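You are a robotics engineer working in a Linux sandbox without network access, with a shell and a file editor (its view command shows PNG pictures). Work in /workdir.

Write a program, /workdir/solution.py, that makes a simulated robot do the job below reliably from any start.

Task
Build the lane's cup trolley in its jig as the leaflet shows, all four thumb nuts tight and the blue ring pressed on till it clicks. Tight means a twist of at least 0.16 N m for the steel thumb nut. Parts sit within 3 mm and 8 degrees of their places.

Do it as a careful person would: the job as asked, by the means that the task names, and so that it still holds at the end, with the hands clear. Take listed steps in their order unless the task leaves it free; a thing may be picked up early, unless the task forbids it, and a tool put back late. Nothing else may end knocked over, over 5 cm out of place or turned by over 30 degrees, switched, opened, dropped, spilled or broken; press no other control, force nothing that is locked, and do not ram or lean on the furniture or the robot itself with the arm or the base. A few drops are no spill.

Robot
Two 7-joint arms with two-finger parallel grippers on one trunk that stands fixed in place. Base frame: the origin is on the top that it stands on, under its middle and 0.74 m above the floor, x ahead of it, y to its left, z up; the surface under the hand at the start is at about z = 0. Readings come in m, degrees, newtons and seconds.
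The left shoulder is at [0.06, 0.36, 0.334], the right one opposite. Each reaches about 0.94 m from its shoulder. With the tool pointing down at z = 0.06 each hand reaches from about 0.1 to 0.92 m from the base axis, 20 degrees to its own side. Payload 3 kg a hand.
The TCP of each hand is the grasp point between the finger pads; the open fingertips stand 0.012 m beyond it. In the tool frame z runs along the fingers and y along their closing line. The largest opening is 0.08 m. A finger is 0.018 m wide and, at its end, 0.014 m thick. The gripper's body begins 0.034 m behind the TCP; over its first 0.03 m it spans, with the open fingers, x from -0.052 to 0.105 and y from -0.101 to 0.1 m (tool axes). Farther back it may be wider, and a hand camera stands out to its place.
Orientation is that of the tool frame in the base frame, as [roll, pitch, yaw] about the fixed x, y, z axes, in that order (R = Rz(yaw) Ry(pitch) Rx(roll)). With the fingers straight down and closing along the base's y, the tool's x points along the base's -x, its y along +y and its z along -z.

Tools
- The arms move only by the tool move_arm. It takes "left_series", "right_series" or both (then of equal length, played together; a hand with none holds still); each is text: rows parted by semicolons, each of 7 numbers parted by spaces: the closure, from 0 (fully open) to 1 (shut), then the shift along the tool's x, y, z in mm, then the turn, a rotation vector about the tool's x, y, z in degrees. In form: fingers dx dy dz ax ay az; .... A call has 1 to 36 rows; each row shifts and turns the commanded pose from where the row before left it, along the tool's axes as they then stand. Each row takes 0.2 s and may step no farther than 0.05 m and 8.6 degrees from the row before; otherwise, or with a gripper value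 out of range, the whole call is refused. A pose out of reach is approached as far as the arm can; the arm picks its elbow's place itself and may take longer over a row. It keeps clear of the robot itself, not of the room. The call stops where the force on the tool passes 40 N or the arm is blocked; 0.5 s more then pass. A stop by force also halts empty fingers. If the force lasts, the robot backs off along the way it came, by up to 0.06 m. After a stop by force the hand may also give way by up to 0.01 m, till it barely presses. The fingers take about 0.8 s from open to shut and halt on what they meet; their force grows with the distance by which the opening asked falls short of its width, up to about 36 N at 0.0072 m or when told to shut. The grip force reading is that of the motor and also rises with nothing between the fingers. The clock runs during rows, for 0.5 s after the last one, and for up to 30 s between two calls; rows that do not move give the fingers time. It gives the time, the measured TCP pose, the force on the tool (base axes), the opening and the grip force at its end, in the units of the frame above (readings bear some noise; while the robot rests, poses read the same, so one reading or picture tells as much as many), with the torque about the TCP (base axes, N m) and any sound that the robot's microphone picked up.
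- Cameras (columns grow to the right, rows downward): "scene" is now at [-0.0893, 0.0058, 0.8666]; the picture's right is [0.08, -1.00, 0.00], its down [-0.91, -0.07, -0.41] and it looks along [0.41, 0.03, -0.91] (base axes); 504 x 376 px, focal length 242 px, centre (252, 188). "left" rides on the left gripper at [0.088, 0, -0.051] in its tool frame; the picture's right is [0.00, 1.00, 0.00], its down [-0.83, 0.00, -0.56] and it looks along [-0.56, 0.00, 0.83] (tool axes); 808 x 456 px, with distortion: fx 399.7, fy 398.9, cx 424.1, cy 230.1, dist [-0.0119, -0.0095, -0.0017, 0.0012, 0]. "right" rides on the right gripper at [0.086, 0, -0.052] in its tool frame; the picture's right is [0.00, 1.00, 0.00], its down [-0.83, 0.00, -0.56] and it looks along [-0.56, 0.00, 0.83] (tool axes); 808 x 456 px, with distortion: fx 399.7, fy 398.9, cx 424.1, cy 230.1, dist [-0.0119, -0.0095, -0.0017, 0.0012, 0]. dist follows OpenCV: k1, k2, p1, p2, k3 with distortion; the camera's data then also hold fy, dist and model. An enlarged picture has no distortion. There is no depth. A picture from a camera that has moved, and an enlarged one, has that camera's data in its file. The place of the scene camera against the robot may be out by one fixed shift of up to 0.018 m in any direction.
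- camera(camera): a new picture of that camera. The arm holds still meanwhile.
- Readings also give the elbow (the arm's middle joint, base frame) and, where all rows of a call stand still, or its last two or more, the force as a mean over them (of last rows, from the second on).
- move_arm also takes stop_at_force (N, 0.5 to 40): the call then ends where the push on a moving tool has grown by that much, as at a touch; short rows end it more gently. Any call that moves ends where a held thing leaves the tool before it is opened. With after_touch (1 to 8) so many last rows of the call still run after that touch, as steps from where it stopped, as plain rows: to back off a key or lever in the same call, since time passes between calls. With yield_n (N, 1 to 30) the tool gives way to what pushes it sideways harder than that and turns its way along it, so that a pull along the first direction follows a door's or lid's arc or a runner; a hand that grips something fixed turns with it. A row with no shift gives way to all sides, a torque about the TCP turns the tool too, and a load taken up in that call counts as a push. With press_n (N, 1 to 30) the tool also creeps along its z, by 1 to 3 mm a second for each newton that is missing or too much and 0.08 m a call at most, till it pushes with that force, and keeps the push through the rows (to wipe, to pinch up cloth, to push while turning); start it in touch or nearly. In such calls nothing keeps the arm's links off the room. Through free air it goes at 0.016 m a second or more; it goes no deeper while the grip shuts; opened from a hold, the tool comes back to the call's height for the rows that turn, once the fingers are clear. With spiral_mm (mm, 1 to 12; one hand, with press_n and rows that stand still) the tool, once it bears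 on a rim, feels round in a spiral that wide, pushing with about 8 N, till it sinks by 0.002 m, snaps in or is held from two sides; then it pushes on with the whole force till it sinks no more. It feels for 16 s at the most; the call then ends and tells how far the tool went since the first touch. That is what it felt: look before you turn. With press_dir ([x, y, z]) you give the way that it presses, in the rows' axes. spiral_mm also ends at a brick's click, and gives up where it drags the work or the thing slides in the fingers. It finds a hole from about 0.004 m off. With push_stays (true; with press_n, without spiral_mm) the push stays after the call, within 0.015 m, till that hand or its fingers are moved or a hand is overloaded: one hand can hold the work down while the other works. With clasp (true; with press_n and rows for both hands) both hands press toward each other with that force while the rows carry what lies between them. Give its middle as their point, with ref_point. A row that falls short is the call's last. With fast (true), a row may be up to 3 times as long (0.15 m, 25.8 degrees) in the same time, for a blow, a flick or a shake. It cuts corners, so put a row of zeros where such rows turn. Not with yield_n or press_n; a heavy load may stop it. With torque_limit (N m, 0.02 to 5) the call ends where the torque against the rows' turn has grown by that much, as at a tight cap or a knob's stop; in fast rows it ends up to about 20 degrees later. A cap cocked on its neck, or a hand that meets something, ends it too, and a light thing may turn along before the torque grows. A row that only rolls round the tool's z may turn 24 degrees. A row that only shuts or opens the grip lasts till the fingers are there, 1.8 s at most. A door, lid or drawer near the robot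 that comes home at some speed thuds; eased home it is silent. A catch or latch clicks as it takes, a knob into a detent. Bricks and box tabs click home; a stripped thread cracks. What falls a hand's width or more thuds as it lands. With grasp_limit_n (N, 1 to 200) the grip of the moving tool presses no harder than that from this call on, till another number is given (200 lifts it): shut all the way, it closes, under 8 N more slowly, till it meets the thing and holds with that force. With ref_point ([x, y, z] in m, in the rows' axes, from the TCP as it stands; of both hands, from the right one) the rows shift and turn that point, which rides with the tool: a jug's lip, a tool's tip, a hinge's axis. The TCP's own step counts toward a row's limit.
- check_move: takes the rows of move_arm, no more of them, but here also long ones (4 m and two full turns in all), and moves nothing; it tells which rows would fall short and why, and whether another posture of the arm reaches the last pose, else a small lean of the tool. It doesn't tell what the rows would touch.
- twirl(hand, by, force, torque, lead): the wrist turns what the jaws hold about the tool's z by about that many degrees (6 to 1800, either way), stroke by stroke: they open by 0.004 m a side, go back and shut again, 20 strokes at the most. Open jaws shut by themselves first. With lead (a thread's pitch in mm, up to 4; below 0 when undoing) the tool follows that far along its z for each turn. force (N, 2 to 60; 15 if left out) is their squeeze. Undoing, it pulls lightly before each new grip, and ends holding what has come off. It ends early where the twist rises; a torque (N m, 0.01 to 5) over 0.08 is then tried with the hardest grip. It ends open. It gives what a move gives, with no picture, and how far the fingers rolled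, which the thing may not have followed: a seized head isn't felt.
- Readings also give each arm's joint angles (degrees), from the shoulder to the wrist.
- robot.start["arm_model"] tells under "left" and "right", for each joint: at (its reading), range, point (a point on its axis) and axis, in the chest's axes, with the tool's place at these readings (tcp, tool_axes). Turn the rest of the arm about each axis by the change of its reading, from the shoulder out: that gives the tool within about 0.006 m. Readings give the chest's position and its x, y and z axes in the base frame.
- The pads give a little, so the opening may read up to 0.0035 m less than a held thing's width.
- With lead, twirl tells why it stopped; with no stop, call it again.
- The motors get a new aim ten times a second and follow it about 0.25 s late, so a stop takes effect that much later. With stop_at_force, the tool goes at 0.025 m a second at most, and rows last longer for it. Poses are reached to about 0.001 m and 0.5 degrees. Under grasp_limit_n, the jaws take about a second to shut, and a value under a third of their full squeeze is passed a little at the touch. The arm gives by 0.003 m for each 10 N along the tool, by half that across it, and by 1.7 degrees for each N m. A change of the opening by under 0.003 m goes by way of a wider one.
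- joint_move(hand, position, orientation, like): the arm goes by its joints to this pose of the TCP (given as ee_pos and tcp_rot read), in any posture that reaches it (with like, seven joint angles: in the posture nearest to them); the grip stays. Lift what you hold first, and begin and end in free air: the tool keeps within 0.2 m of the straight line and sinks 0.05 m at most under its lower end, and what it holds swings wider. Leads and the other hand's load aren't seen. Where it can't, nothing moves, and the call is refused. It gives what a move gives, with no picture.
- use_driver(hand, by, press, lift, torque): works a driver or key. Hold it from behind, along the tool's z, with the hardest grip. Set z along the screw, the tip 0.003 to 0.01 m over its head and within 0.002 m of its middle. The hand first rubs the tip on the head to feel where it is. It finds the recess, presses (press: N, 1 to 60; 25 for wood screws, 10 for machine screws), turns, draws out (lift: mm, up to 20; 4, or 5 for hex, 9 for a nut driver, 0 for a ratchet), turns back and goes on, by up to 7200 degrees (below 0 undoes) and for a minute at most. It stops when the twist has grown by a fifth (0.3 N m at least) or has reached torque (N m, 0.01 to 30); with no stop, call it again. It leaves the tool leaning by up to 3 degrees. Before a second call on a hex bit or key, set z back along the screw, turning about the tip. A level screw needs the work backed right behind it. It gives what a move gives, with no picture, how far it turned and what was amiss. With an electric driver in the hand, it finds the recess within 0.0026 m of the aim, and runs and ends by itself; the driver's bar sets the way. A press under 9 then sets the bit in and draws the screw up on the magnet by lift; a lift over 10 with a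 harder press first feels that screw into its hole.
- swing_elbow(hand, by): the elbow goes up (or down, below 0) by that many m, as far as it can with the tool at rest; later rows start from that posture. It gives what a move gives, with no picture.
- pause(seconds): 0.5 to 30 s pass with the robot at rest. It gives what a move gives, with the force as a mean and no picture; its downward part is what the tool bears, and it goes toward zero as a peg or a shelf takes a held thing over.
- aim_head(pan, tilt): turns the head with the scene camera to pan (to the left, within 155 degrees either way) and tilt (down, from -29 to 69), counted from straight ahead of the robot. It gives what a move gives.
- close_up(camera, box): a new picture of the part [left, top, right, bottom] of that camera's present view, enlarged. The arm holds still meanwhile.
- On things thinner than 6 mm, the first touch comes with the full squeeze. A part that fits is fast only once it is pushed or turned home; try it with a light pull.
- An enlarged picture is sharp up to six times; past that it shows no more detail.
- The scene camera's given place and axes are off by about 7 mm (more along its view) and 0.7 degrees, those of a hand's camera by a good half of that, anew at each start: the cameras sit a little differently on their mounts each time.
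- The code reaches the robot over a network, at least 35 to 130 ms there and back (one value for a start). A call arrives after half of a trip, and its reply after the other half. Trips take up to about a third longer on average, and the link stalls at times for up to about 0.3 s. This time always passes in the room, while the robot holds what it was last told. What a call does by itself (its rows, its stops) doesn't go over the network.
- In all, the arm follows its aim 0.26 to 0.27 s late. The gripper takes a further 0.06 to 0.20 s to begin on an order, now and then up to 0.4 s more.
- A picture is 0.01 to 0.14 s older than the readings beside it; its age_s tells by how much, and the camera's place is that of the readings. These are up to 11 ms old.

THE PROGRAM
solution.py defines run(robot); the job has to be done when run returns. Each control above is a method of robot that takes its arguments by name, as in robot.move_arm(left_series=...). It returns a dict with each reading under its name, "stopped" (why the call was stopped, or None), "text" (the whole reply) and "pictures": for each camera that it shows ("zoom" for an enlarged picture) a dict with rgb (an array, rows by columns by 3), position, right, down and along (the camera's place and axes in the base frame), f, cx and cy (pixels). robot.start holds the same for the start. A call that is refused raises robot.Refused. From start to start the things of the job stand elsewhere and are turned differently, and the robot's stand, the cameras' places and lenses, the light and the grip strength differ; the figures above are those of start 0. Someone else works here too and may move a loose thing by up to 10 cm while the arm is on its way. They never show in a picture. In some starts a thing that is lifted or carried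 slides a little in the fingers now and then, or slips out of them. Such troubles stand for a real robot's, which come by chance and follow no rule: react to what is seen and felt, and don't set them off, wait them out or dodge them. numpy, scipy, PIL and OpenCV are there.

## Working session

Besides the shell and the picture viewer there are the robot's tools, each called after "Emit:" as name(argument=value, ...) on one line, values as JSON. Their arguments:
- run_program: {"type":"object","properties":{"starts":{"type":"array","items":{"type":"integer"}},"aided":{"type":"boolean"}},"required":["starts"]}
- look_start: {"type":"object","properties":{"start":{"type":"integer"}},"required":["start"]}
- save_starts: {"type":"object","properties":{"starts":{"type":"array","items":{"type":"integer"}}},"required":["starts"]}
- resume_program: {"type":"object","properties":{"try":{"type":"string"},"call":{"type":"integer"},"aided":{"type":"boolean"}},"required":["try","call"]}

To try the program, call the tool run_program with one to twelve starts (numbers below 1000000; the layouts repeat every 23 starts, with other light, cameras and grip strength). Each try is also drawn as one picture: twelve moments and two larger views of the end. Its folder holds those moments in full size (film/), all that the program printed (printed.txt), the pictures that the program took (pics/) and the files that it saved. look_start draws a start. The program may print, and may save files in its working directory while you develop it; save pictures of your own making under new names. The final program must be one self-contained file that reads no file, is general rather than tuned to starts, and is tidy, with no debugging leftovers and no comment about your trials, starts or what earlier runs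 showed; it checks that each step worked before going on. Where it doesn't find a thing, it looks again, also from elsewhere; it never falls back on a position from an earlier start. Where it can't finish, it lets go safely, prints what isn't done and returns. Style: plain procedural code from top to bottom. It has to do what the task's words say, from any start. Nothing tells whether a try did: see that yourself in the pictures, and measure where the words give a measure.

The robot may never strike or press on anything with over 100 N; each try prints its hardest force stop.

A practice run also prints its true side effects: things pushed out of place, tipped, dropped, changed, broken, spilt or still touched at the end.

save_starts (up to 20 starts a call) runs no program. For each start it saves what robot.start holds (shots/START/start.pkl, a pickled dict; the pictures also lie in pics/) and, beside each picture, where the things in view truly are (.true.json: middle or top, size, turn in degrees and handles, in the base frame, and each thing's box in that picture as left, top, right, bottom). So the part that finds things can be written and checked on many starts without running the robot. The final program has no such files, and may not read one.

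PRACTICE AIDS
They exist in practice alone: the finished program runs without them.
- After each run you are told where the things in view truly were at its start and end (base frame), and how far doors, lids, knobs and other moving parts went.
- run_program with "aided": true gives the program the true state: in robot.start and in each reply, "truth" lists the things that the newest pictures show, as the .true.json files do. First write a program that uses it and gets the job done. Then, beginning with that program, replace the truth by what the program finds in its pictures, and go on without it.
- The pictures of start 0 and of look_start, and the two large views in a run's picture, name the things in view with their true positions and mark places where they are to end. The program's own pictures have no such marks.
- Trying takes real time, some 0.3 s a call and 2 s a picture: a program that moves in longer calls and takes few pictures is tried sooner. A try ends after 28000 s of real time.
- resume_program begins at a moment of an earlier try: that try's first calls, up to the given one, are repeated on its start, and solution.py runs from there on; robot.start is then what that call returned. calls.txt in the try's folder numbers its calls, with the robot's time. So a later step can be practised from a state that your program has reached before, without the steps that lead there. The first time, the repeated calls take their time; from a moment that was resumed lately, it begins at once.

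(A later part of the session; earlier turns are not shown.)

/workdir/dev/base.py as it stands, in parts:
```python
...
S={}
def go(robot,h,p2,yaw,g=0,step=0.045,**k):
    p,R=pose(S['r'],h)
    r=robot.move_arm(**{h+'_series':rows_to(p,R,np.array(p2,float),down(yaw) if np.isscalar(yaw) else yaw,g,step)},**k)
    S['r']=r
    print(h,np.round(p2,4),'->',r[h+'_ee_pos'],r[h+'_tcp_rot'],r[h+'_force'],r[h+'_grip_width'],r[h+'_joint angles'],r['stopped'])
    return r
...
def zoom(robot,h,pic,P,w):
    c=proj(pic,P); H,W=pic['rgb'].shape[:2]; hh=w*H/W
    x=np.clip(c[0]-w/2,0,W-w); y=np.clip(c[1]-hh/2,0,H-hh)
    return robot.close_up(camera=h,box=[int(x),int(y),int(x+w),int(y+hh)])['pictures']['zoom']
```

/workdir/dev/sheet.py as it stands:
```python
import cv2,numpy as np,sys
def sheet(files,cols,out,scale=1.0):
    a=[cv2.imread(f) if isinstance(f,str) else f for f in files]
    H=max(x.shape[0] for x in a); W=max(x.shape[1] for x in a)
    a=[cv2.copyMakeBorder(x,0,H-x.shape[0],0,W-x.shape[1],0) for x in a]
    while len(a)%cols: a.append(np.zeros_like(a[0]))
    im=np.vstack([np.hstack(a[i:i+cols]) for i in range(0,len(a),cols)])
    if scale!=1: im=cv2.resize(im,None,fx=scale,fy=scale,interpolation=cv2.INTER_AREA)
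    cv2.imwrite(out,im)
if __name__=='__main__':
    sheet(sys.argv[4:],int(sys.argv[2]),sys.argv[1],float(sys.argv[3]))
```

View /tmp/a.png

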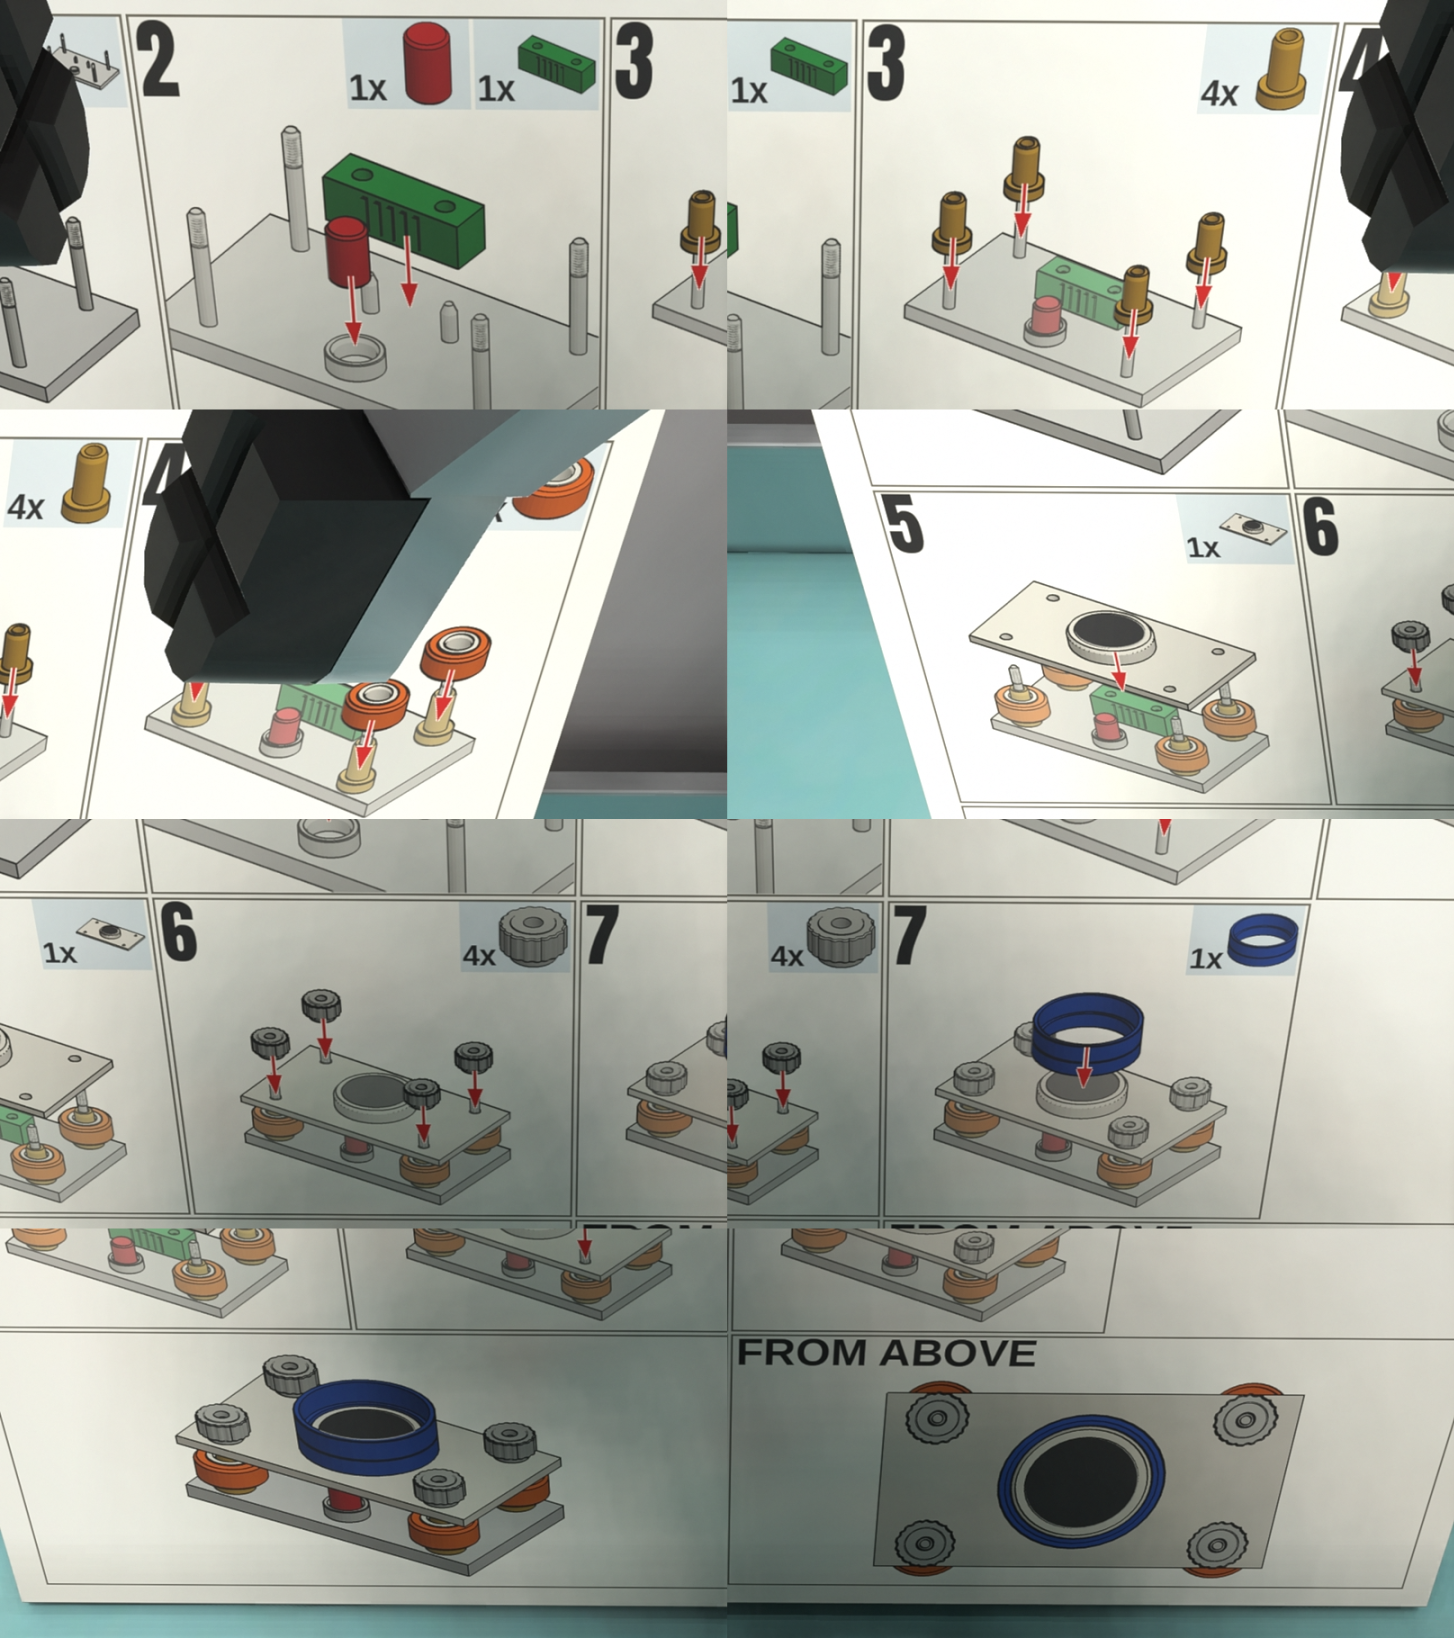

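View /tmp/b.png

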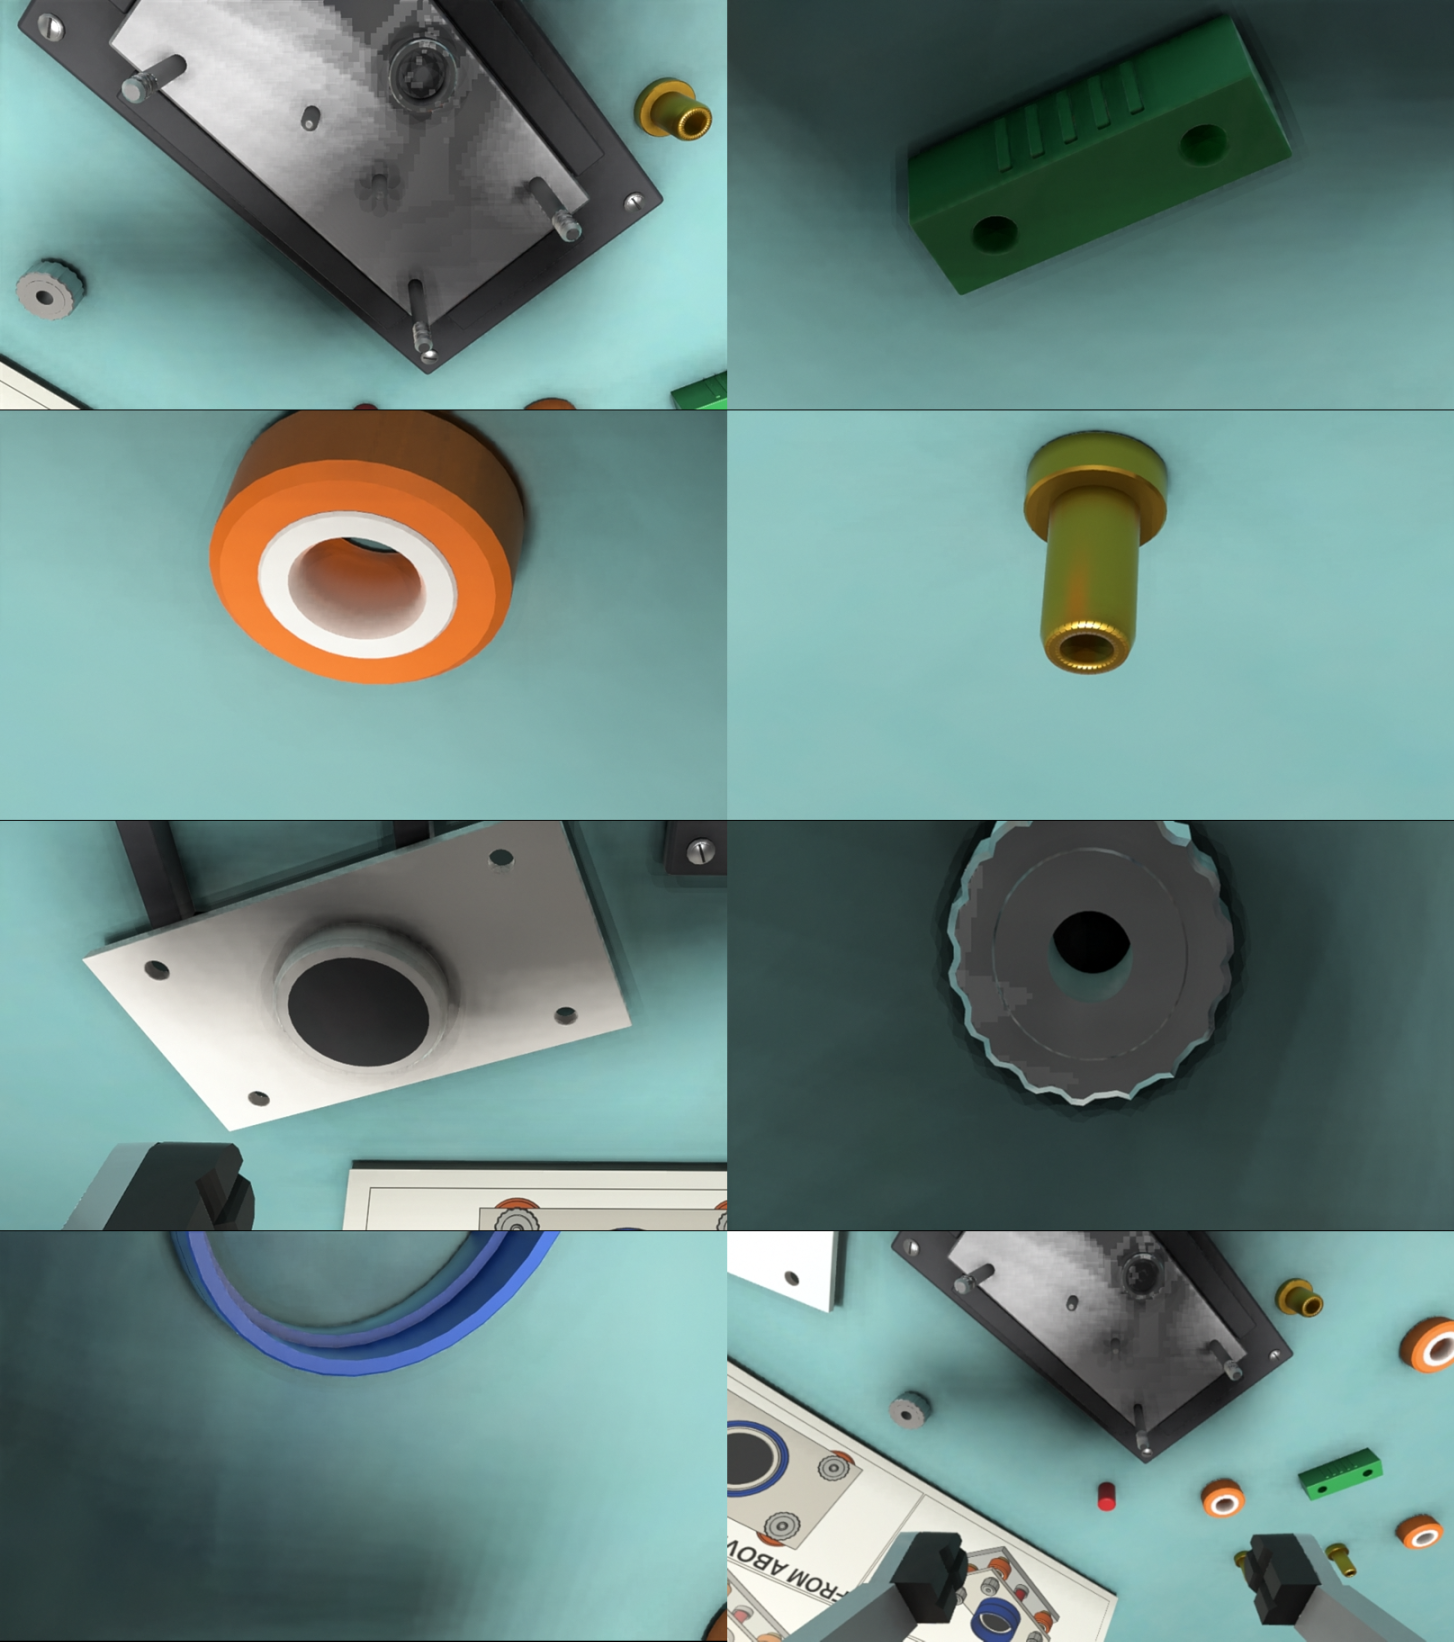

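```bash
cd /workdir
cat dev/base.py > solution.py; cat >> solution.py <<'E'
def viewpose(P,yaw,D,ang=26):
    a=np.radians(yaw); f=np.array([np.cos(a),np.sin(a),0])
    cam=np.array(P)-f*D*np.sin(np.radians(ang))+[0,0,D*np.cos(np.radians(ang))]
    return cam+f*0.088-[0,0,0.051]
def run(robot):
    import time
    S['r']=robot.start
    data=[]
    go(robot,'right',[0.57,0.09,0.43],0)
    go(robot,'right',[0.30,-0.25,0.43],0)
    J=[0.368,0.127,0.01]
    go(robot,'left',[0.40,0.2,0.3],0)
    def shot(h,P,w):
        r=robot.camera(camera=h); pic=r['pictures'][h]
        z=zoom(robot,h,pic,P,w)
        data.append(dict(h=h,pic=pic,zoom=z,r={k:v for k,v in S['r'].items() if k!='pictures'}))
    for yaw,D in [(45,0.26),(0,0.22),(-45,0.26),(-90,0.3),(-135,0.24),(-170,0.26)]:
        go(robot,'left',viewpose(J,yaw,D),yaw)
        print(S['r']['t'], [l for l in S['r']['text'].split('\n') if 'allow' in l])
        shot('left',J,460)
    for i in range(3):
        r=robot.pause(seconds=0.5); print(r['left_ee_pos'],r['left_tcp_rot'],r['left_force'],r['left_torque'])
    for d in ['0.3 0 0','0.3 0 0','0.3 0 0','-0.3 0 0','-0.3 0 0','0 0.3 0','0 0.3 0','0 -0.3 0','0 0 0.3','0 0 0.3','0 0 -0.3', '0 0 10','0 0 10','0 0 -20']:
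        r=robot.move_arm(left_series='0 '+d+' 0 0 0'); print(d,r['t'],r['left_ee_pos'],r['left_tcp_rot'],r['left_force'])
    for d in ['0.3 0 0','0.3 0 0','-0.3 0 0','0 0 .3','0 0 .3']:
        r=robot.move_arm(left_series='0 0 0 0 '+d); print(d,r['t'],r['left_ee_pos'],r['left_tcp_rot'],r['left_force'])
    S['r']=r
    go(robot,'left',[0.42,0.2,0.25],-45)
    go(robot,'left',[0.42,0.5,0.3],0)
    go(robot,'right',[0.33,0.05,0.35],45)
    for yaw,D in [(-30,0.26),(20,0.22),(70,0.26),(120,0.3),(165,0.24)]:
        go(robot,'right',viewpose(J,yaw,D),yaw)
        print(S['r']['t'], [l for l in S['r']['text'].split('\n') if 'allow' in l])
        shot('right',J,460)
    pickle.dump(data,open('jigviews.pkl','wb'))
E
```

```text
(no output)
```

Emit:
run_program(starts=[0])

```text
start 0: the program ran to its end; ended at 56 s after 61 calls; force stops 0; side effects: none; picture: runs/005_start0/film.png
truly, at the start (base frame, m): brass bush middle [0.585, 0.338, 0.013], turned -147.0 degrees; guide wheel middle [0.514, 0.218, 0.007], turned 15.0 degrees; guide wheel middle [0.286, 0.39, 0.007], turned -33.0 degrees; brass bush middle [0.595, 0.255, 0.013], turned -30.0 degrees; guide wheel middle [0.389, 0.324, 0.007], turned -100.0 degrees; guide wheel middle [0.555, 0.398, 0.007], turned -110.0 degrees; belt clamp middle [0.489, 0.301, 0.008], turned 120.0 degrees; sensor tag middle [0.509, 0.127, 0.01], turned -87.0 degrees; trolley deck middle [0.303, -0.076, 0.018], turned -115.0 degrees; steel thumb nut middle [0.075, 0.105, 0.007], turned -80.0 degrees; steel thumb nut middle [0.196, 0.062, 0.007], turned 2.0 degrees; steel thumb nut middle [0.262, 0.033, 0.007], turned -58.0 degrees; cup ring middle [0.198, 0.277, 0.011], turned 103.0 degrees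; leaflet middle [0.572, -0.077, 0.133], turned -135.0 degrees; trolley chassis middle [0.368, 0.127, 0.034], turned -135.0 degrees
truly, at the end (base frame, m): brass bush middle [0.363, 0.232, 0.013], turned -42.0 degrees; guide wheel middle [0.286, 0.39, 0.007], turned -33.0 degrees; guide wheel middle [0.389, 0.324, 0.007], turned -100.0 degrees; brass bush middle [0.312, 0.334, 0.013], turned 52.0 degrees; guide wheel middle [0.555, 0.398, 0.007], turned -110.0 degrees; belt clamp middle [0.489, 0.301, 0.008], turned 120.0 degrees; trolley deck middle [0.303, -0.076, 0.018], turned -115.0 degrees; steel thumb nut middle [0.075, 0.105, 0.007], turned -80.0 degrees; steel thumb nut middle [0.196, 0.062, 0.007], turned 2.0 degrees; steel thumb nut middle [0.436, -0.002, 0.007], turned -12.0 degrees; steel thumb nut middle [0.262, 0.033, 0.007], turned -58.0 degrees; cup ring middle [0.198, 0.277, 0.011], turned 103.0 degrees; trolley chassis middle [0.368, 0.127, 0.034], turned -135.0 degrees; leaflet middle [0.572, -0.077, 0.133], turned -135.0 degrees
 10.2] [0.1, 0.1, 0.2]
0 -0.3 0 27.6 [0.3935, 0.1314, 0.1919] [-180.0, -0.1, 10.2] [0.1, 1.2, 0.5]
0 0 0.3 28.4 [0.3934, 0.1313, 0.1906] [-180.0, -0.1, 10.2] [0.2, -0.5, -0.2]
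0 0 0.3 29.1 [0.3934, 0.1313, 0.1908] [-180.0, -0.1, 10.2] [0.2, -0.4, -0.3]
0 0 -0.3 29.9 [0.3925, 0.1311, 0.1908] [-180.0, -0.1, 10.1] [0.5, 0.6, 0.3]
0 0 10 30.6 [0.3919, 0.1317, 0.1818] [-180.0, -0.1, 10.2] [-0.2, 0.7, 0.0]
0 0 10 31.4 [0.3922, 0.1316, 0.1721] [-180.0, -0.1, 10.2] [-0.2, 0.6, -0.6]
0 0 -20 32.2 [0.3929, 0.1314, 0.1921] [-180.0, -0.1, 10.1] [-0.5, -0.8, 0.8]
0.3 0 0 33.0 [0.3931, 0.1314, 0.192] [-180.0, -0.1, 10.2] [0.6, -0.3, -0.7]
0.3 0 0 33.7 [0.3931, 0.1313, 0.1919] [-179.4, -0.1, 10.2] [-0.3, -0.6, 0.4]
-0.3 0 0 34.5 [0.3931, 0.1314, 0.1919] [-180.0, -0.1, 10.2] [-0.3, -0.2, 0.9]
0 0 .3 35.3 [0.3931, 0.1314, 0.1919] [-180.0, -0.1, 10.2] [0.1, 0.7, 0.5]
0 0 .3 36.1 [0.3931, 0.1314, 0.1918] [-180.0, -0.1, 9.6] [-0.1, -0.5, -0.4]
left [0.42 0.2  0.25] -> [0.4196, 0.1993, 0.2501] [-179.8, -0.3, 135.1] [-0.5, 0.2, 0.0] 0.0801 [1.6, -21.5, 23.0, 152.7, 11.1, 48.0, -29.4] None
left [0.42 0.5  0.3 ] -> [0.4217, 0.5015, 0.3002] [-180.0, 0.4, -180.0] [-0.5, 0.3, 0.3] 0.0801 [-25.1, -26.1, 3.6, 150.3, 2.1, 55.5, -23.1] None
right [0.33 0.05 0.35] -> [0.3298, 0.0441, 0.3496] [180.0, -0.2, -135.1] [-0.9, -0.5, 0.5] 0.0797 [48.1, -11.3, 7.7, 128.6, 1.7, 62.8, 10.1] None
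right [0.3455 0.14   0.1927] -> [0.3458, 0.1432, 0.1939] [179.9, 0.3, 150.1] [-0.2, -0.2, 0.0] 0.0797 [50.9, 15.5, 9.9, 120.3, -4.1, 44.4, 93.2] None
47.1 ["right joints allow a turn about the tool's z of: [30.0, -330.0]"]
right [0.3601 0.1241 0.1567] -> [0.3595, 0.126, 0.1562] [179.7, -0.2, -160.1] [-0.2, -0.8, 0.0] 0.0797 [45.1, 18.6, 13.3, 122.7, -6.1, 39.3, 42.5] None
50.0 ["right joints allow a turn about the tool's z of: [80.0, -280.0]"]
right [0.3591 0.1026 0.1927] -> [0.3589, 0.1019, 0.1929] [180.0, -0.1, -109.6] [0.1, 0.1, 0.5] 0.0797 [36.4, 12.1, 20.9, 126.2, -6.4, 42.8, -8.8] None
52.1 ["right joints allow a turn about the tool's z of: [130.0, -230.0]"]
right [0.3898 0.0893 0.2286] -> [0.3906, 0.0887, 0.2282] [179.9, -0.1, -60.0] [-0.1, 0.2, 0.6] 0.0797 [28.9, 9.8, 25.2, 123.4, -5.7, 47.9, -62.3] None
54.2 ["right joints allow a turn about the tool's z of: [180.0, -150.0]"]
right [0.3846 0.1225 0.1747] -> [0.3845, 0.1233, 0.1756] [-179.6, 0.1, -14.9] [0.5, 0.9, 0.3] 0.0797 [27.2, 20.1, 29.7, 119.9, -14.1, 43.1, -99.4] None
56.3 ["right joints allow a turn about the tool's z of: [230.0, -140.0]"]
```

```bash
cd /workdir; ls runs/005_start0 . ; cat runs/005_start0/printed.txt | head -30
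```

```text
.:
dev
pics
runs
shots
solution.py
start0

runs/005_start0:
calls.txt
film
film.png
jigviews.pkl
pics
printed.txt
solution.py
right [0.57 0.09 0.43] -> [0.5702, 0.0891, 0.4301] [179.9, 0.1, -180.0] [0.4, 0.0, -0.5] 0.0797 [37.7, 23.5, 4.9, 72.0, -2.0, 84.5, 42.4] None
right [ 0.3  -0.25  0.43] -> [0.3006, -0.2469, 0.4296] [180.0, 0.0, -180.0] [0.1, -0.1, -0.6] 0.0797 [30.5, -55.0, -3.6, 149.2, -2.9, 85.8, 28.6] None
left [0.4 0.2 0.3] -> [0.3996, 0.2005, 0.3] [179.7, 0.0, -179.9] [0.4, -0.5, -0.1] 0.0801 [-3.2, -31.9, 27.6, 151.6, 16.4, 58.5, 12.0] None
left [0.3496 0.1086 0.1927] -> [0.3487, 0.1071, 0.1927] [-179.9, -0.3, -135.0] [-0.4, 0.3, -0.3] 0.0801 [-7.1, -21.7, 52.1, 156.9, 27.4, 40.1, 66.3] None
8.8 ["left joints allow a turn about the tool's z of: [290.0, -80.0]"]
left [0.3596 0.127  0.1567] -> [0.3597, 0.1275, 0.1579] [-179.9, 0.0, 179.5] [-0.2, -0.2, 0.7] 0.0801 [-3.6, -12.4, 44.8, 159.4, 17.4, 30.5, 25.0] None
10.7 ["left joints allow a turn about the tool's z of: [240.0, -120.0]"]
left [0.3496 0.1454 0.1927] -> [0.3496, 0.1456, 0.1915] [179.6, 0.0, 135.1] [0.4, -0.7, 0.1] 0.0801 [6.0, -21.4, 34.1, 161.6, 18.8, 37.9, -21.7] None
12.6 ["left joints allow a turn about the tool's z of: [240.0, -170.0]"]
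left [0.368  0.1705 0.2286] -> [0.3698, 0.1703, 0.2292] [-179.9, 0.2, 90.1] [-0.1, 0.3, 0.0] 0.0801 [12.8, -24.7, 20.1, 159.4, 12.2, 44.6, -67.6] None
14.5 ["left joints allow a turn about the tool's z of: [190.0, -220.0]"]
left [0.3802 0.1392 0.1747] -> [0.3803, 0.1389, 0.1757] [-179.8, 0.0, 44.9] [-0.7, -0.8, 0.2] 0.0801 [19.3, -11.0, 16.3, 157.5, 5.5, 33.3, -104.4] None
16.4 ["left joints allow a turn about the tool's z of: [110.0, -260.0]"]
left [0.3936 0.1315 0.1927] -> [0.3922, 0.1323, 0.1917] [-179.9, -0.1, 9.9] [0.6, 0.9, -0.3] 0.0801 [23.4, -11.1, 11.5, 154.7, 3.6, 36.2, -138.2] None
18.1 ["left joints allow a turn about the tool's z of: [70.0, -300.0]"]
[0.3924, 0.1321, 0.1919] [-180.0, -0.1, 10.2] [-0.1, 0.8, -0.1] [-0.01, 0.03, 0.05]
[0.3925, 0.1321, 0.1919] [-180.0, -0.1, 10.2] [0.0, 0.3, 1.0] [0.0, -0.02, -0.02]
[0.3925, 0.1321, 0.1919] [-180.0, -0.1, 10.2] [0.5, -0.4, -0.1] [0.04, -0.02, 0.04]
0.3 0 0 22.2 [0.3924, 0.1321, 0.1919] [-180.0, -0.1, 10.2] [0.2, -0.3, -0.5]
0.3 0 0 23.0 [0.3934, 0.1324, 0.1919] [-180.0, -0.1, 10.2] [0.7, -0.3, 0.4]
0.3 0 0 23.7 [0.3934, 0.1323, 0.192] [-180.0, -0.1, 10.2] [0.5, 0.3, 0.1]
-0.3 0 0 24.5 [0.3933, 0.1323, 0.1919] [-180.0, -0.1, 10.2] [0.4, -0.3, -0.1]
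-0.3 0 0 25.3 [0.3935, 0.1314, 0.1918] [-180.0, -0.1, 10.2] [1.3, -0.2, -0.3]
0 0.3 0 26.1 [0.3935, 0.1314, 0.1919] [-180.0, -0.1, 10.2] [-0.3, 0.4, 0.4]
0 0.3 0 26.8 [0.3935, 0.1314, 0.1919] [-180.0, -0.1, 10.2] [0.1, 0.1, 0.2]
0 -0.3 0 27.6 [0.3935, 0.1314, 0.1919] [-180.0, -0.1, 10.2] [0.1, 1.2, 0.5]
0 0 0.3 28.4 [0.3934, 0.1313, 0.1906] [-180.0, -0.1, 10.2] [0.2, -0.5, -0.2]
0 0 0.3 29.1 [0.3934, 0.1313, 0.1908] [-180.0, -0.1, 10.2] [0.2, -0.4, -0.3]
0 0 -0.3 29.9 [0.3925, 0.1311, 0.1908] [-180.0, -0.1, 10.1] [0.5, 0.6, 0.3]
0 0 10 30.6 [0.3919, 0.1317, 0.1818] [-180.0, -0.1, 10.2] [-0.2, 0.7, 0.0]
```

```bash
cd /workdir; python3 -c "
import sys;sys.path.insert(0,'dev')
from sheet import *
import pickle
D=pickle.load(open('runs/005_start0/jigviews.pkl','rb'))
for d in D[:2]: print({k:v for k,v in d['zoom'].items() if k!='rgb'},{k:v for k,v in d['pic'].items() if k!='rgb'})
sheet([D[i]['zoom']['rgb'][:,:,::-1] for i in (0,2,4,6,8,10)],2,'/tmp/a.png',1)
"
```

```text
{'position': array([0.2865, 0.0462, 0.2439]), 'right': array([-0.7056,  0.7086, -0.0027]), 'down': array([0.5875, 0.5871, 0.5569]), 'along': array([ 0.3962,  0.3914, -0.8306]), 'f': 695.4, 'cx': 405.1, 'cy': 323.1, 'age_s': 0.051} {'position': array([0.2864, 0.0462, 0.2438]), 'right': array([-0.7061,  0.7081, -0.0015]), 'down': array([0.5874, 0.5869, 0.5572]), 'along': array([ 0.3954,  0.3925, -0.8304]), 'f': 399.7, 'cx': 424.1, 'cy': 230.1, 'fy': 398.9, 'dist': array([-0.0119, -0.0095, -0.0017,  0.0012,  0.    ]), 'model': 'radial', 'age_s': 0.037}
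{'position': array([0.2718, 0.1288, 0.2081]), 'right': array([ 0.0062,  1.    , -0.    ]), 'down': array([ 0.8268, -0.0051,  0.5624]), 'along': array([ 0.5624, -0.0035, -0.8268]), 'f': 692.6, 'cx': 410.5, 'cy': 330.7, 'age_s': 0.048} {'position': array([0.2718, 0.129 , 0.2081]), 'right': array([ 0.0071,  1.    , -0.    ]), 'down': array([ 0.8269, -0.0059,  0.5623]), 'along': array([ 0.5622, -0.0041, -0.8269]), 'f': 399.7, 'cx': 424.1, 'cy': 230.1, 'fy': 398.9, 'dist': array([-0.0119, -0.0095, -0.0017,  0.0012,  0.    ]), 'model': 'radial', 'age_s': 0.022}
```

View /tmp/a.png

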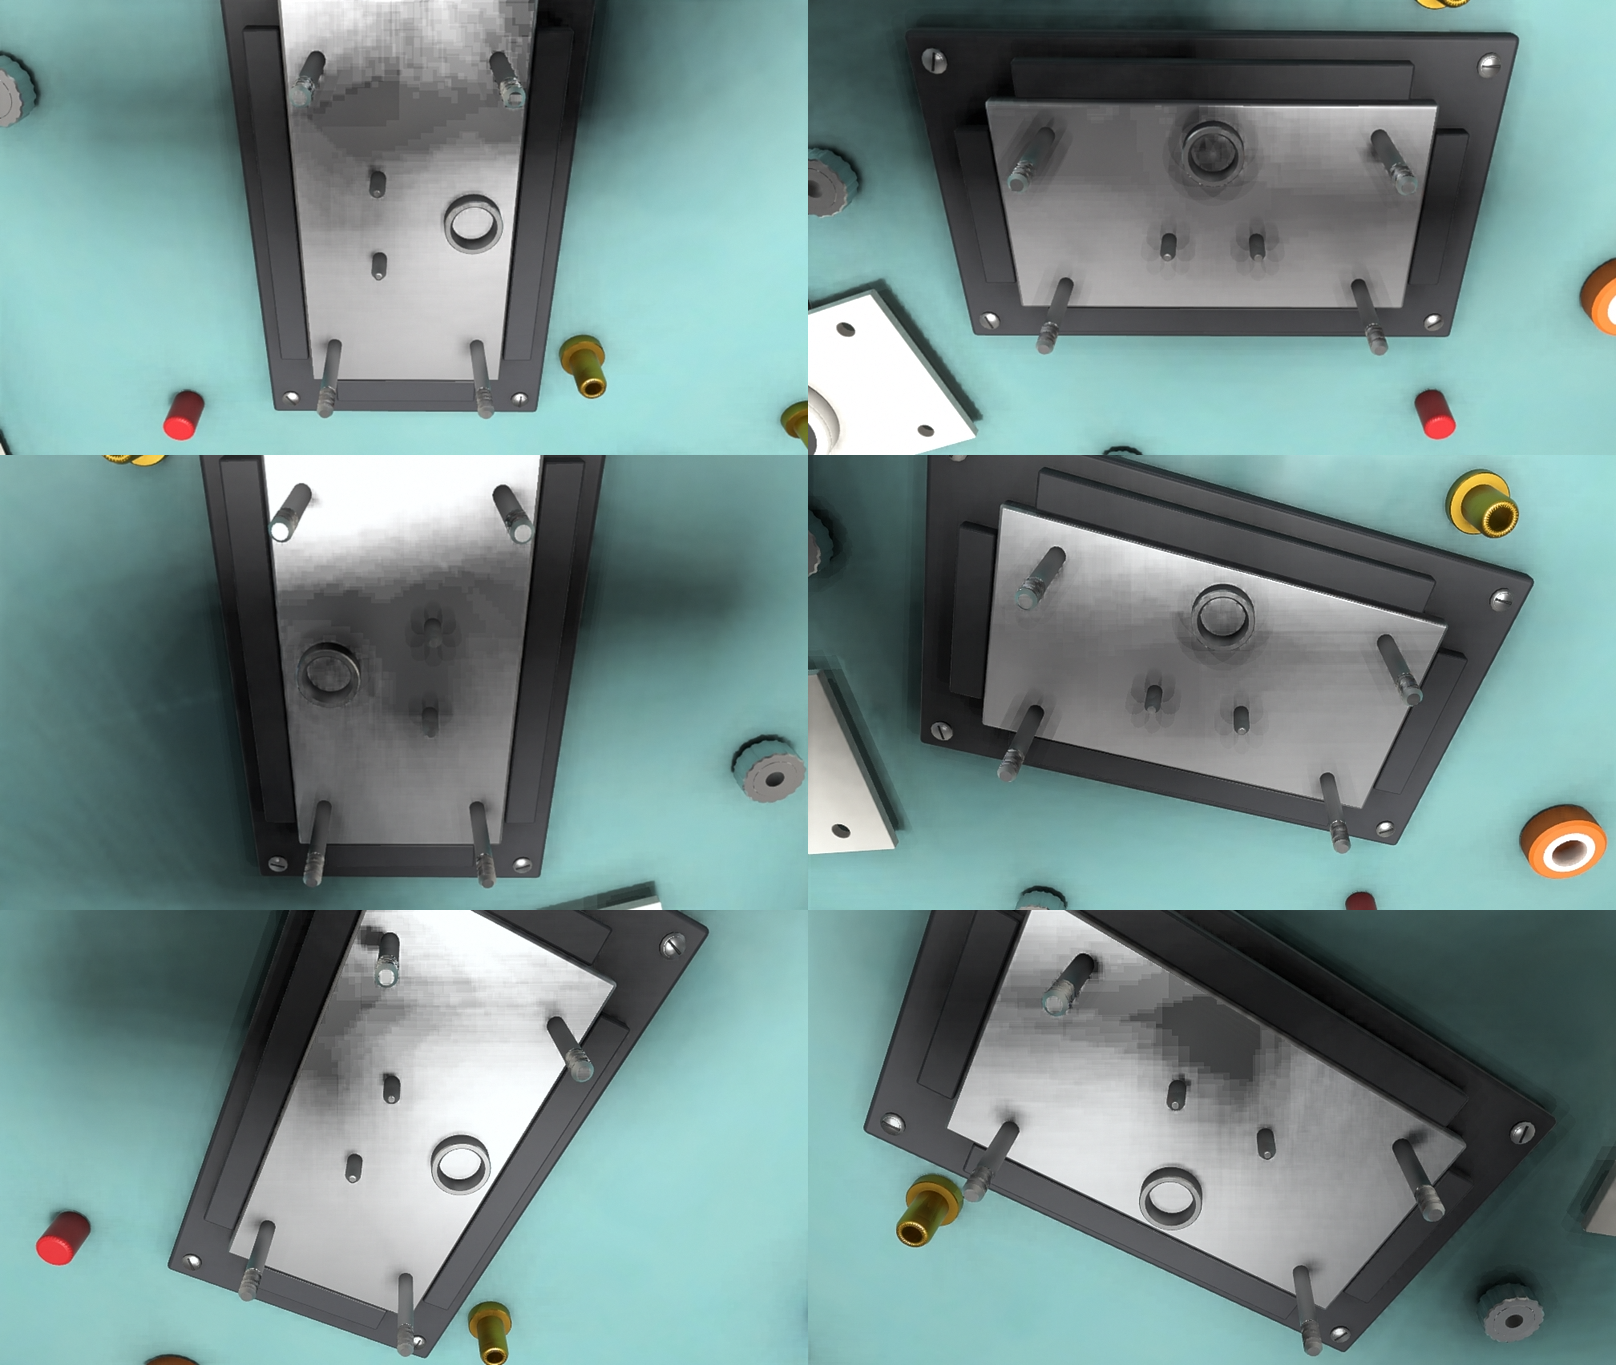

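```bash
cd /workdir; cat > dev/geo.py <<'E'
import numpy as np, cv2, pickle
from scipy.spatial.transform import Rotation as Rot
from scipy.optimize import least_squares
from scipy.ndimage import map_coordinates, gaussian_filter
def camof(pic,fix=None):
    R=np.array([pic['right'],pic['down'],pic['along']]).T
    u,s,vt=np.linalg.svd(R); R=u@vt
    p=np.array(pic['position'])
    if fix is not None:
        p=p+R@fix[:3]; R=R@Rot.from_rotvec(fix[3:6]).as_matrix()
    return p,R
def project(pic,P,fix=None):
    p,R=camof(pic,fix)
    c=(np.asarray(P)-p)@R
    x,y=c[...,0]/c[...,2],c[...,1]/c[...,2]
    if 'dist' in pic:
        k1,k2,p1,p2,k3=pic['dist']; r=x*x+y*y; g=1+k1*r+k2*r*r+k3*r**3
        x,y=x*g+2*p1*x*y+p2*(r+2*x*x), y*g+p1*(r+2*y*y)+2*p2*x*y
    return np.stack([pic['cx']+pic['f']*x,pic['cy']+pic.get('fy',pic['f'])*y],-1)
def rectify(pic,c,yaw,z,hw,hh,res,fix=None):
    u=np.arange(-hw,hw+1e-9,res); v=np.arange(hh,-hh-1e-9,-res)
    U,V=np.meshgrid(u,v); cs,sn=np.cos(yaw),np.sin(yaw)
    P=np.stack([c[0]+cs*U-sn*V,c[1]+sn*U+cs*V,np.full_like(U,z)],-1)
    m=project(pic,P,fix).astype(np.float32)
    return cv2.remap(pic['rgb'],m[...,0],m[...,1],cv2.INTER_CUBIC)
def edges(pic,uv,n,w,sign=None,img=None):
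    t=np.arange(-w,w+0.01,0.5)
    q=uv[:,None]+t[None,:,None]*n[:,None]
    H,W=pic['rgb'].shape[:2]
    ok=(q[...,0].min(1)>1)&(q[...,0].max(1)<W-2)&(q[...,1].min(1)>1)&(q[...,1].max(1)<H-2)
    if img is None: img=gaussian_filter(pic['rgb'].astype(float).mean(2),0.8)
    v=map_coordinates(img,[q[...,1],q[...,0]],order=1)
    g=np.gradient(v,axis=1)*2
    g=np.abs(g) if sign is None else g*sign
    k=np.clip(g.argmax(1),1,len(t)-2); i=np.arange(len(k))
    a,b,c=g[i,k-1],g[i,k],g[i,k+1]
    off=np.clip(0.5*(a-c)/np.minimum(a-2*b+c,-1e-6),-1,1)
    return uv+(t[k]+off*0.5)[:,None]*n, b*ok
E
cat > /tmp/t1.py <<'E'
import sys;sys.path.insert(0,'dev')
from geo import *
from sheet import sheet
D=pickle.load(open('runs/005_start0/jigviews.pkl','rb'))
def rect(L,W,z,n=30):
    s=np.linspace(-.9,.9,n); P=[];N=[]
    for sg in (1,-1):
        P+= [np.c_[s*L/2,np.full(n,sg*W/2),np.full(n,z)],np.c_[np.full(n,sg*L/2),s*W/2,np.full(n,z)]]
        N+= [np.tile([0,sg,0],(n,1)),np.tile([sg,0,0],(n,1))]
    return np.vstack(P),np.vstack(N).astype(float)
# x: fixL6 fixR6, cx cy yaw, L W zj, Lc Wc zc, dx dy dyaw
x0=np.r_[np.zeros(12),0.368,0.127,np.radians(-135),0.186,0.116,0.008,0.15,0.08,0.016,0,0,0]
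def model(x,pic,fix):
    R=Rot.from_euler('z',x[14]).as_matrix()
    cam=camof(pic,fix)[0]
    P,N=rect(x[15],x[16],x[17]); P=P@R.T+[x[12],x[13],0]; N=N@R.T
    near=((cam-P)*N).sum(1)>0
    P[near,2]=x[24] if len(x)>24 else 0
    R2=Rot.from_euler('z',x[14]+x[23]).as_matrix()
    P2,N2=rect(x[18],x[19],x[20]); P2=P2@R2.T+[x[12]+x[21],x[13]+x[22],0]; N2=N2@R2.T
    return np.vstack([P,P2]),np.vstack([N,N2])
x=np.r_[x0,0]
for it,w in enumerate([16,12,8,5,3,3,3]):
    obs=[]
    for d in D:
        pic=d['zoom']; fix=x[:6] if d['h']=='left' else x[6:12]
        P,N=model(x,pic,fix); uv=project(pic,P,fix)
        T=np.cross(N,[0,0,1]); tt=project(pic,P+T*1e-4,fix)-uv; tt/=np.linalg.norm(tt,axis=1)[:,None]
        n=np.c_[-tt[:,1],tt[:,0]]; n*=np.sign(((project(pic,P+N*1e-4,fix)-uv)*n).sum(1))[:,None]
        sg=np.r_[np.ones(120),-np.ones(120)][:,None]
        q,s=edges(pic,uv,n,w,sg)
        ok=s>4
        if it>1: ok[120:]&=(((camof(pic,fix)[0]-P)*N).sum(1)<0)[120:]
        obs.append((q,n,ok))
    def res(x,sep=False):
        r=[]
        for d,(q,n,ok) in zip(D,obs):
            fix=x[:6] if d['h']=='left' else x[6:12]
            P,N=model(x,d['zoom'],fix); r.append((((project(d['zoom'],P,fix)-q)*n).sum(1))[ok])
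        if sep: return r
        return np.r_[np.concatenate(r),(x[18]-.15)*1e5,(x[19]-.08)*1e5,(x[17]-0.008)*1e5]
    x=least_squares(res,x,loss='soft_l1',f_scale=0.5,x_scale=1e-3).x
    print(it,np.round(x*1000,2),[round(float(np.median(np.abs(r))),2) for r in res(x,True)])
print(np.degrees(x[14]))
np.save('/tmp/x.npy',x)
ims=[rectify(D[i]['zoom'],x[12:14],x[14],x[20],0.1,0.07,0.00025,x[:6] if D[i]['h']=='left' else x[6:12])[:,:,::-1] for i in (2,8,10,0)]
sheet(ims,2,'/tmp/a.png')
E
python3 /tmp/t1.py
```

```text
0 [-2.84000e+00  3.65000e+00 -1.00000e-02 -6.26000e+00  2.11300e+01
 -3.55900e+01  4.34000e+00  7.70000e-01  7.67000e+00 -4.66000e+00
 -7.30000e-01 -3.44000e+01  3.67390e+02  1.27870e+02 -2.31596e+03
  1.94910e+02  1.17330e+02  8.00000e+00  1.50000e+02  7.98500e+01
  1.38300e+01 -1.00000e-02 -5.00000e-01 -3.20000e+00  3.07800e+01] [0.85, 1.39, 2.18, 0.94, 1.24, 0.98, 0.71, 0.98, 1.64, 1.12, 1.46]
1 [-1.16000e+00  6.25000e+00 -3.04000e+00 -5.47000e+00  1.30200e+01
 -2.70100e+01  4.90000e+00  2.74000e+00  5.87000e+00 -3.35000e+00
 -3.37000e+00 -2.37900e+01  3.67150e+02  1.27600e+02 -2.33034e+03
  2.01160e+02  1.20580e+02  8.00000e+00  1.50000e+02  7.96900e+01
  1.65900e+01  4.00000e-02 -2.50000e-01  6.00000e-02  4.22500e+01] [0.93, 0.93, 0.62, 0.45, 0.58, 1.28, 0.86, 0.53, 1.41, 0.94, 1.55]
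2 [-2.32000e+00  5.99000e+00 -4.81000e+00 -7.52000e+00  1.85200e+01
 -3.35200e+01  4.68000e+00  2.49000e+00  4.37000e+00 -5.43000e+00
 -8.90000e-01 -3.20400e+01  3.67160e+02  1.27550e+02 -2.32174e+03
  2.02560e+02  1.21500e+02  8.00000e+00  1.50000e+02  7.99900e+01
  1.72600e+01 -9.00000e-02 -1.70000e-01 -2.10000e-01  4.24600e+01] [1.11, 0.72, 0.64, 0.36, 0.56, 1.14, 0.81, 0.56, 1.72, 0.8, 1.54]
3 [-1.98000e+00  5.88000e+00 -4.87000e+00 -7.91000e+00  1.65000e+01
 -2.99800e+01  4.32000e+00  2.31000e+00  4.30000e+00 -6.00000e+00
 -4.70000e-01 -2.82300e+01  3.67140e+02  1.27540e+02 -2.32588e+03
  2.02550e+02  1.21450e+02  8.00000e+00  1.50000e+02  7.99900e+01
  1.72400e+01 -7.00000e-02 -1.90000e-01  7.00000e-02  4.20700e+01] [0.93, 0.8, 0.69, 0.38, 0.54, 1.16, 0.7, 0.58, 1.74, 0.77, 1.5]
4 [-1.50000e+00  5.58000e+00 -4.87000e+00 -8.67000e+00  1.43800e+01
 -2.81900e+01  4.36000e+00  2.50000e+00  4.54000e+00 -5.17000e+00
 -1.20000e+00 -2.57200e+01  3.67140e+02  1.27530e+02 -2.32886e+03
  2.02450e+02  1.21290e+02  8.00000e+00  1.50000e+02  7.99900e+01
  1.71300e+01 -8.00000e-02 -1.90000e-01  4.20000e-01  4.27800e+01] [0.89, 0.68, 0.68, 0.34, 0.55, 1.22, 0.56, 0.54, 1.69, 0.63, 1.39]
5 [-1.48000e+00  5.53000e+00 -4.84000e+00 -8.77000e+00  1.41600e+01
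 -2.74100e+01  4.39000e+00  2.47000e+00  4.59000e+00 -5.24000e+00
 -1.50000e+00 -2.49400e+01  3.67130e+02  1.27540e+02 -2.32983e+03
  2.02400e+02  1.21240e+02  8.00000e+00  1.50000e+02  7.99800e+01
  1.70900e+01 -7.00000e-02 -2.10000e-01  4.50000e-01  4.28600e+01] [0.88, 0.65, 0.68, 0.35, 0.53, 1.2, 0.6, 0.53, 1.77, 0.6, 1.38]
6 [-1.45000e+00  5.51000e+00 -4.84000e+00 -8.82000e+00  1.40200e+01
 -2.72800e+01  4.42000e+00  2.54000e+00  4.61000e+00 -4.98000e+00
 -1.65000e+00 -2.47700e+01  3.67130e+02  1.27550e+02 -2.32999e+03
  2.02400e+02  1.21230e+02  8.00000e+00  1.50000e+02  7.99800e+01
  1.70900e+01 -6.00000e-02 -2.10000e-01  4.10000e-01  4.29300e+01] [0.86, 0.63, 0.67, 0.35, 0.55, 1.19, 0.6, 0.51, 1.78, 0.61, 1.37]
-133.4985381681328
```

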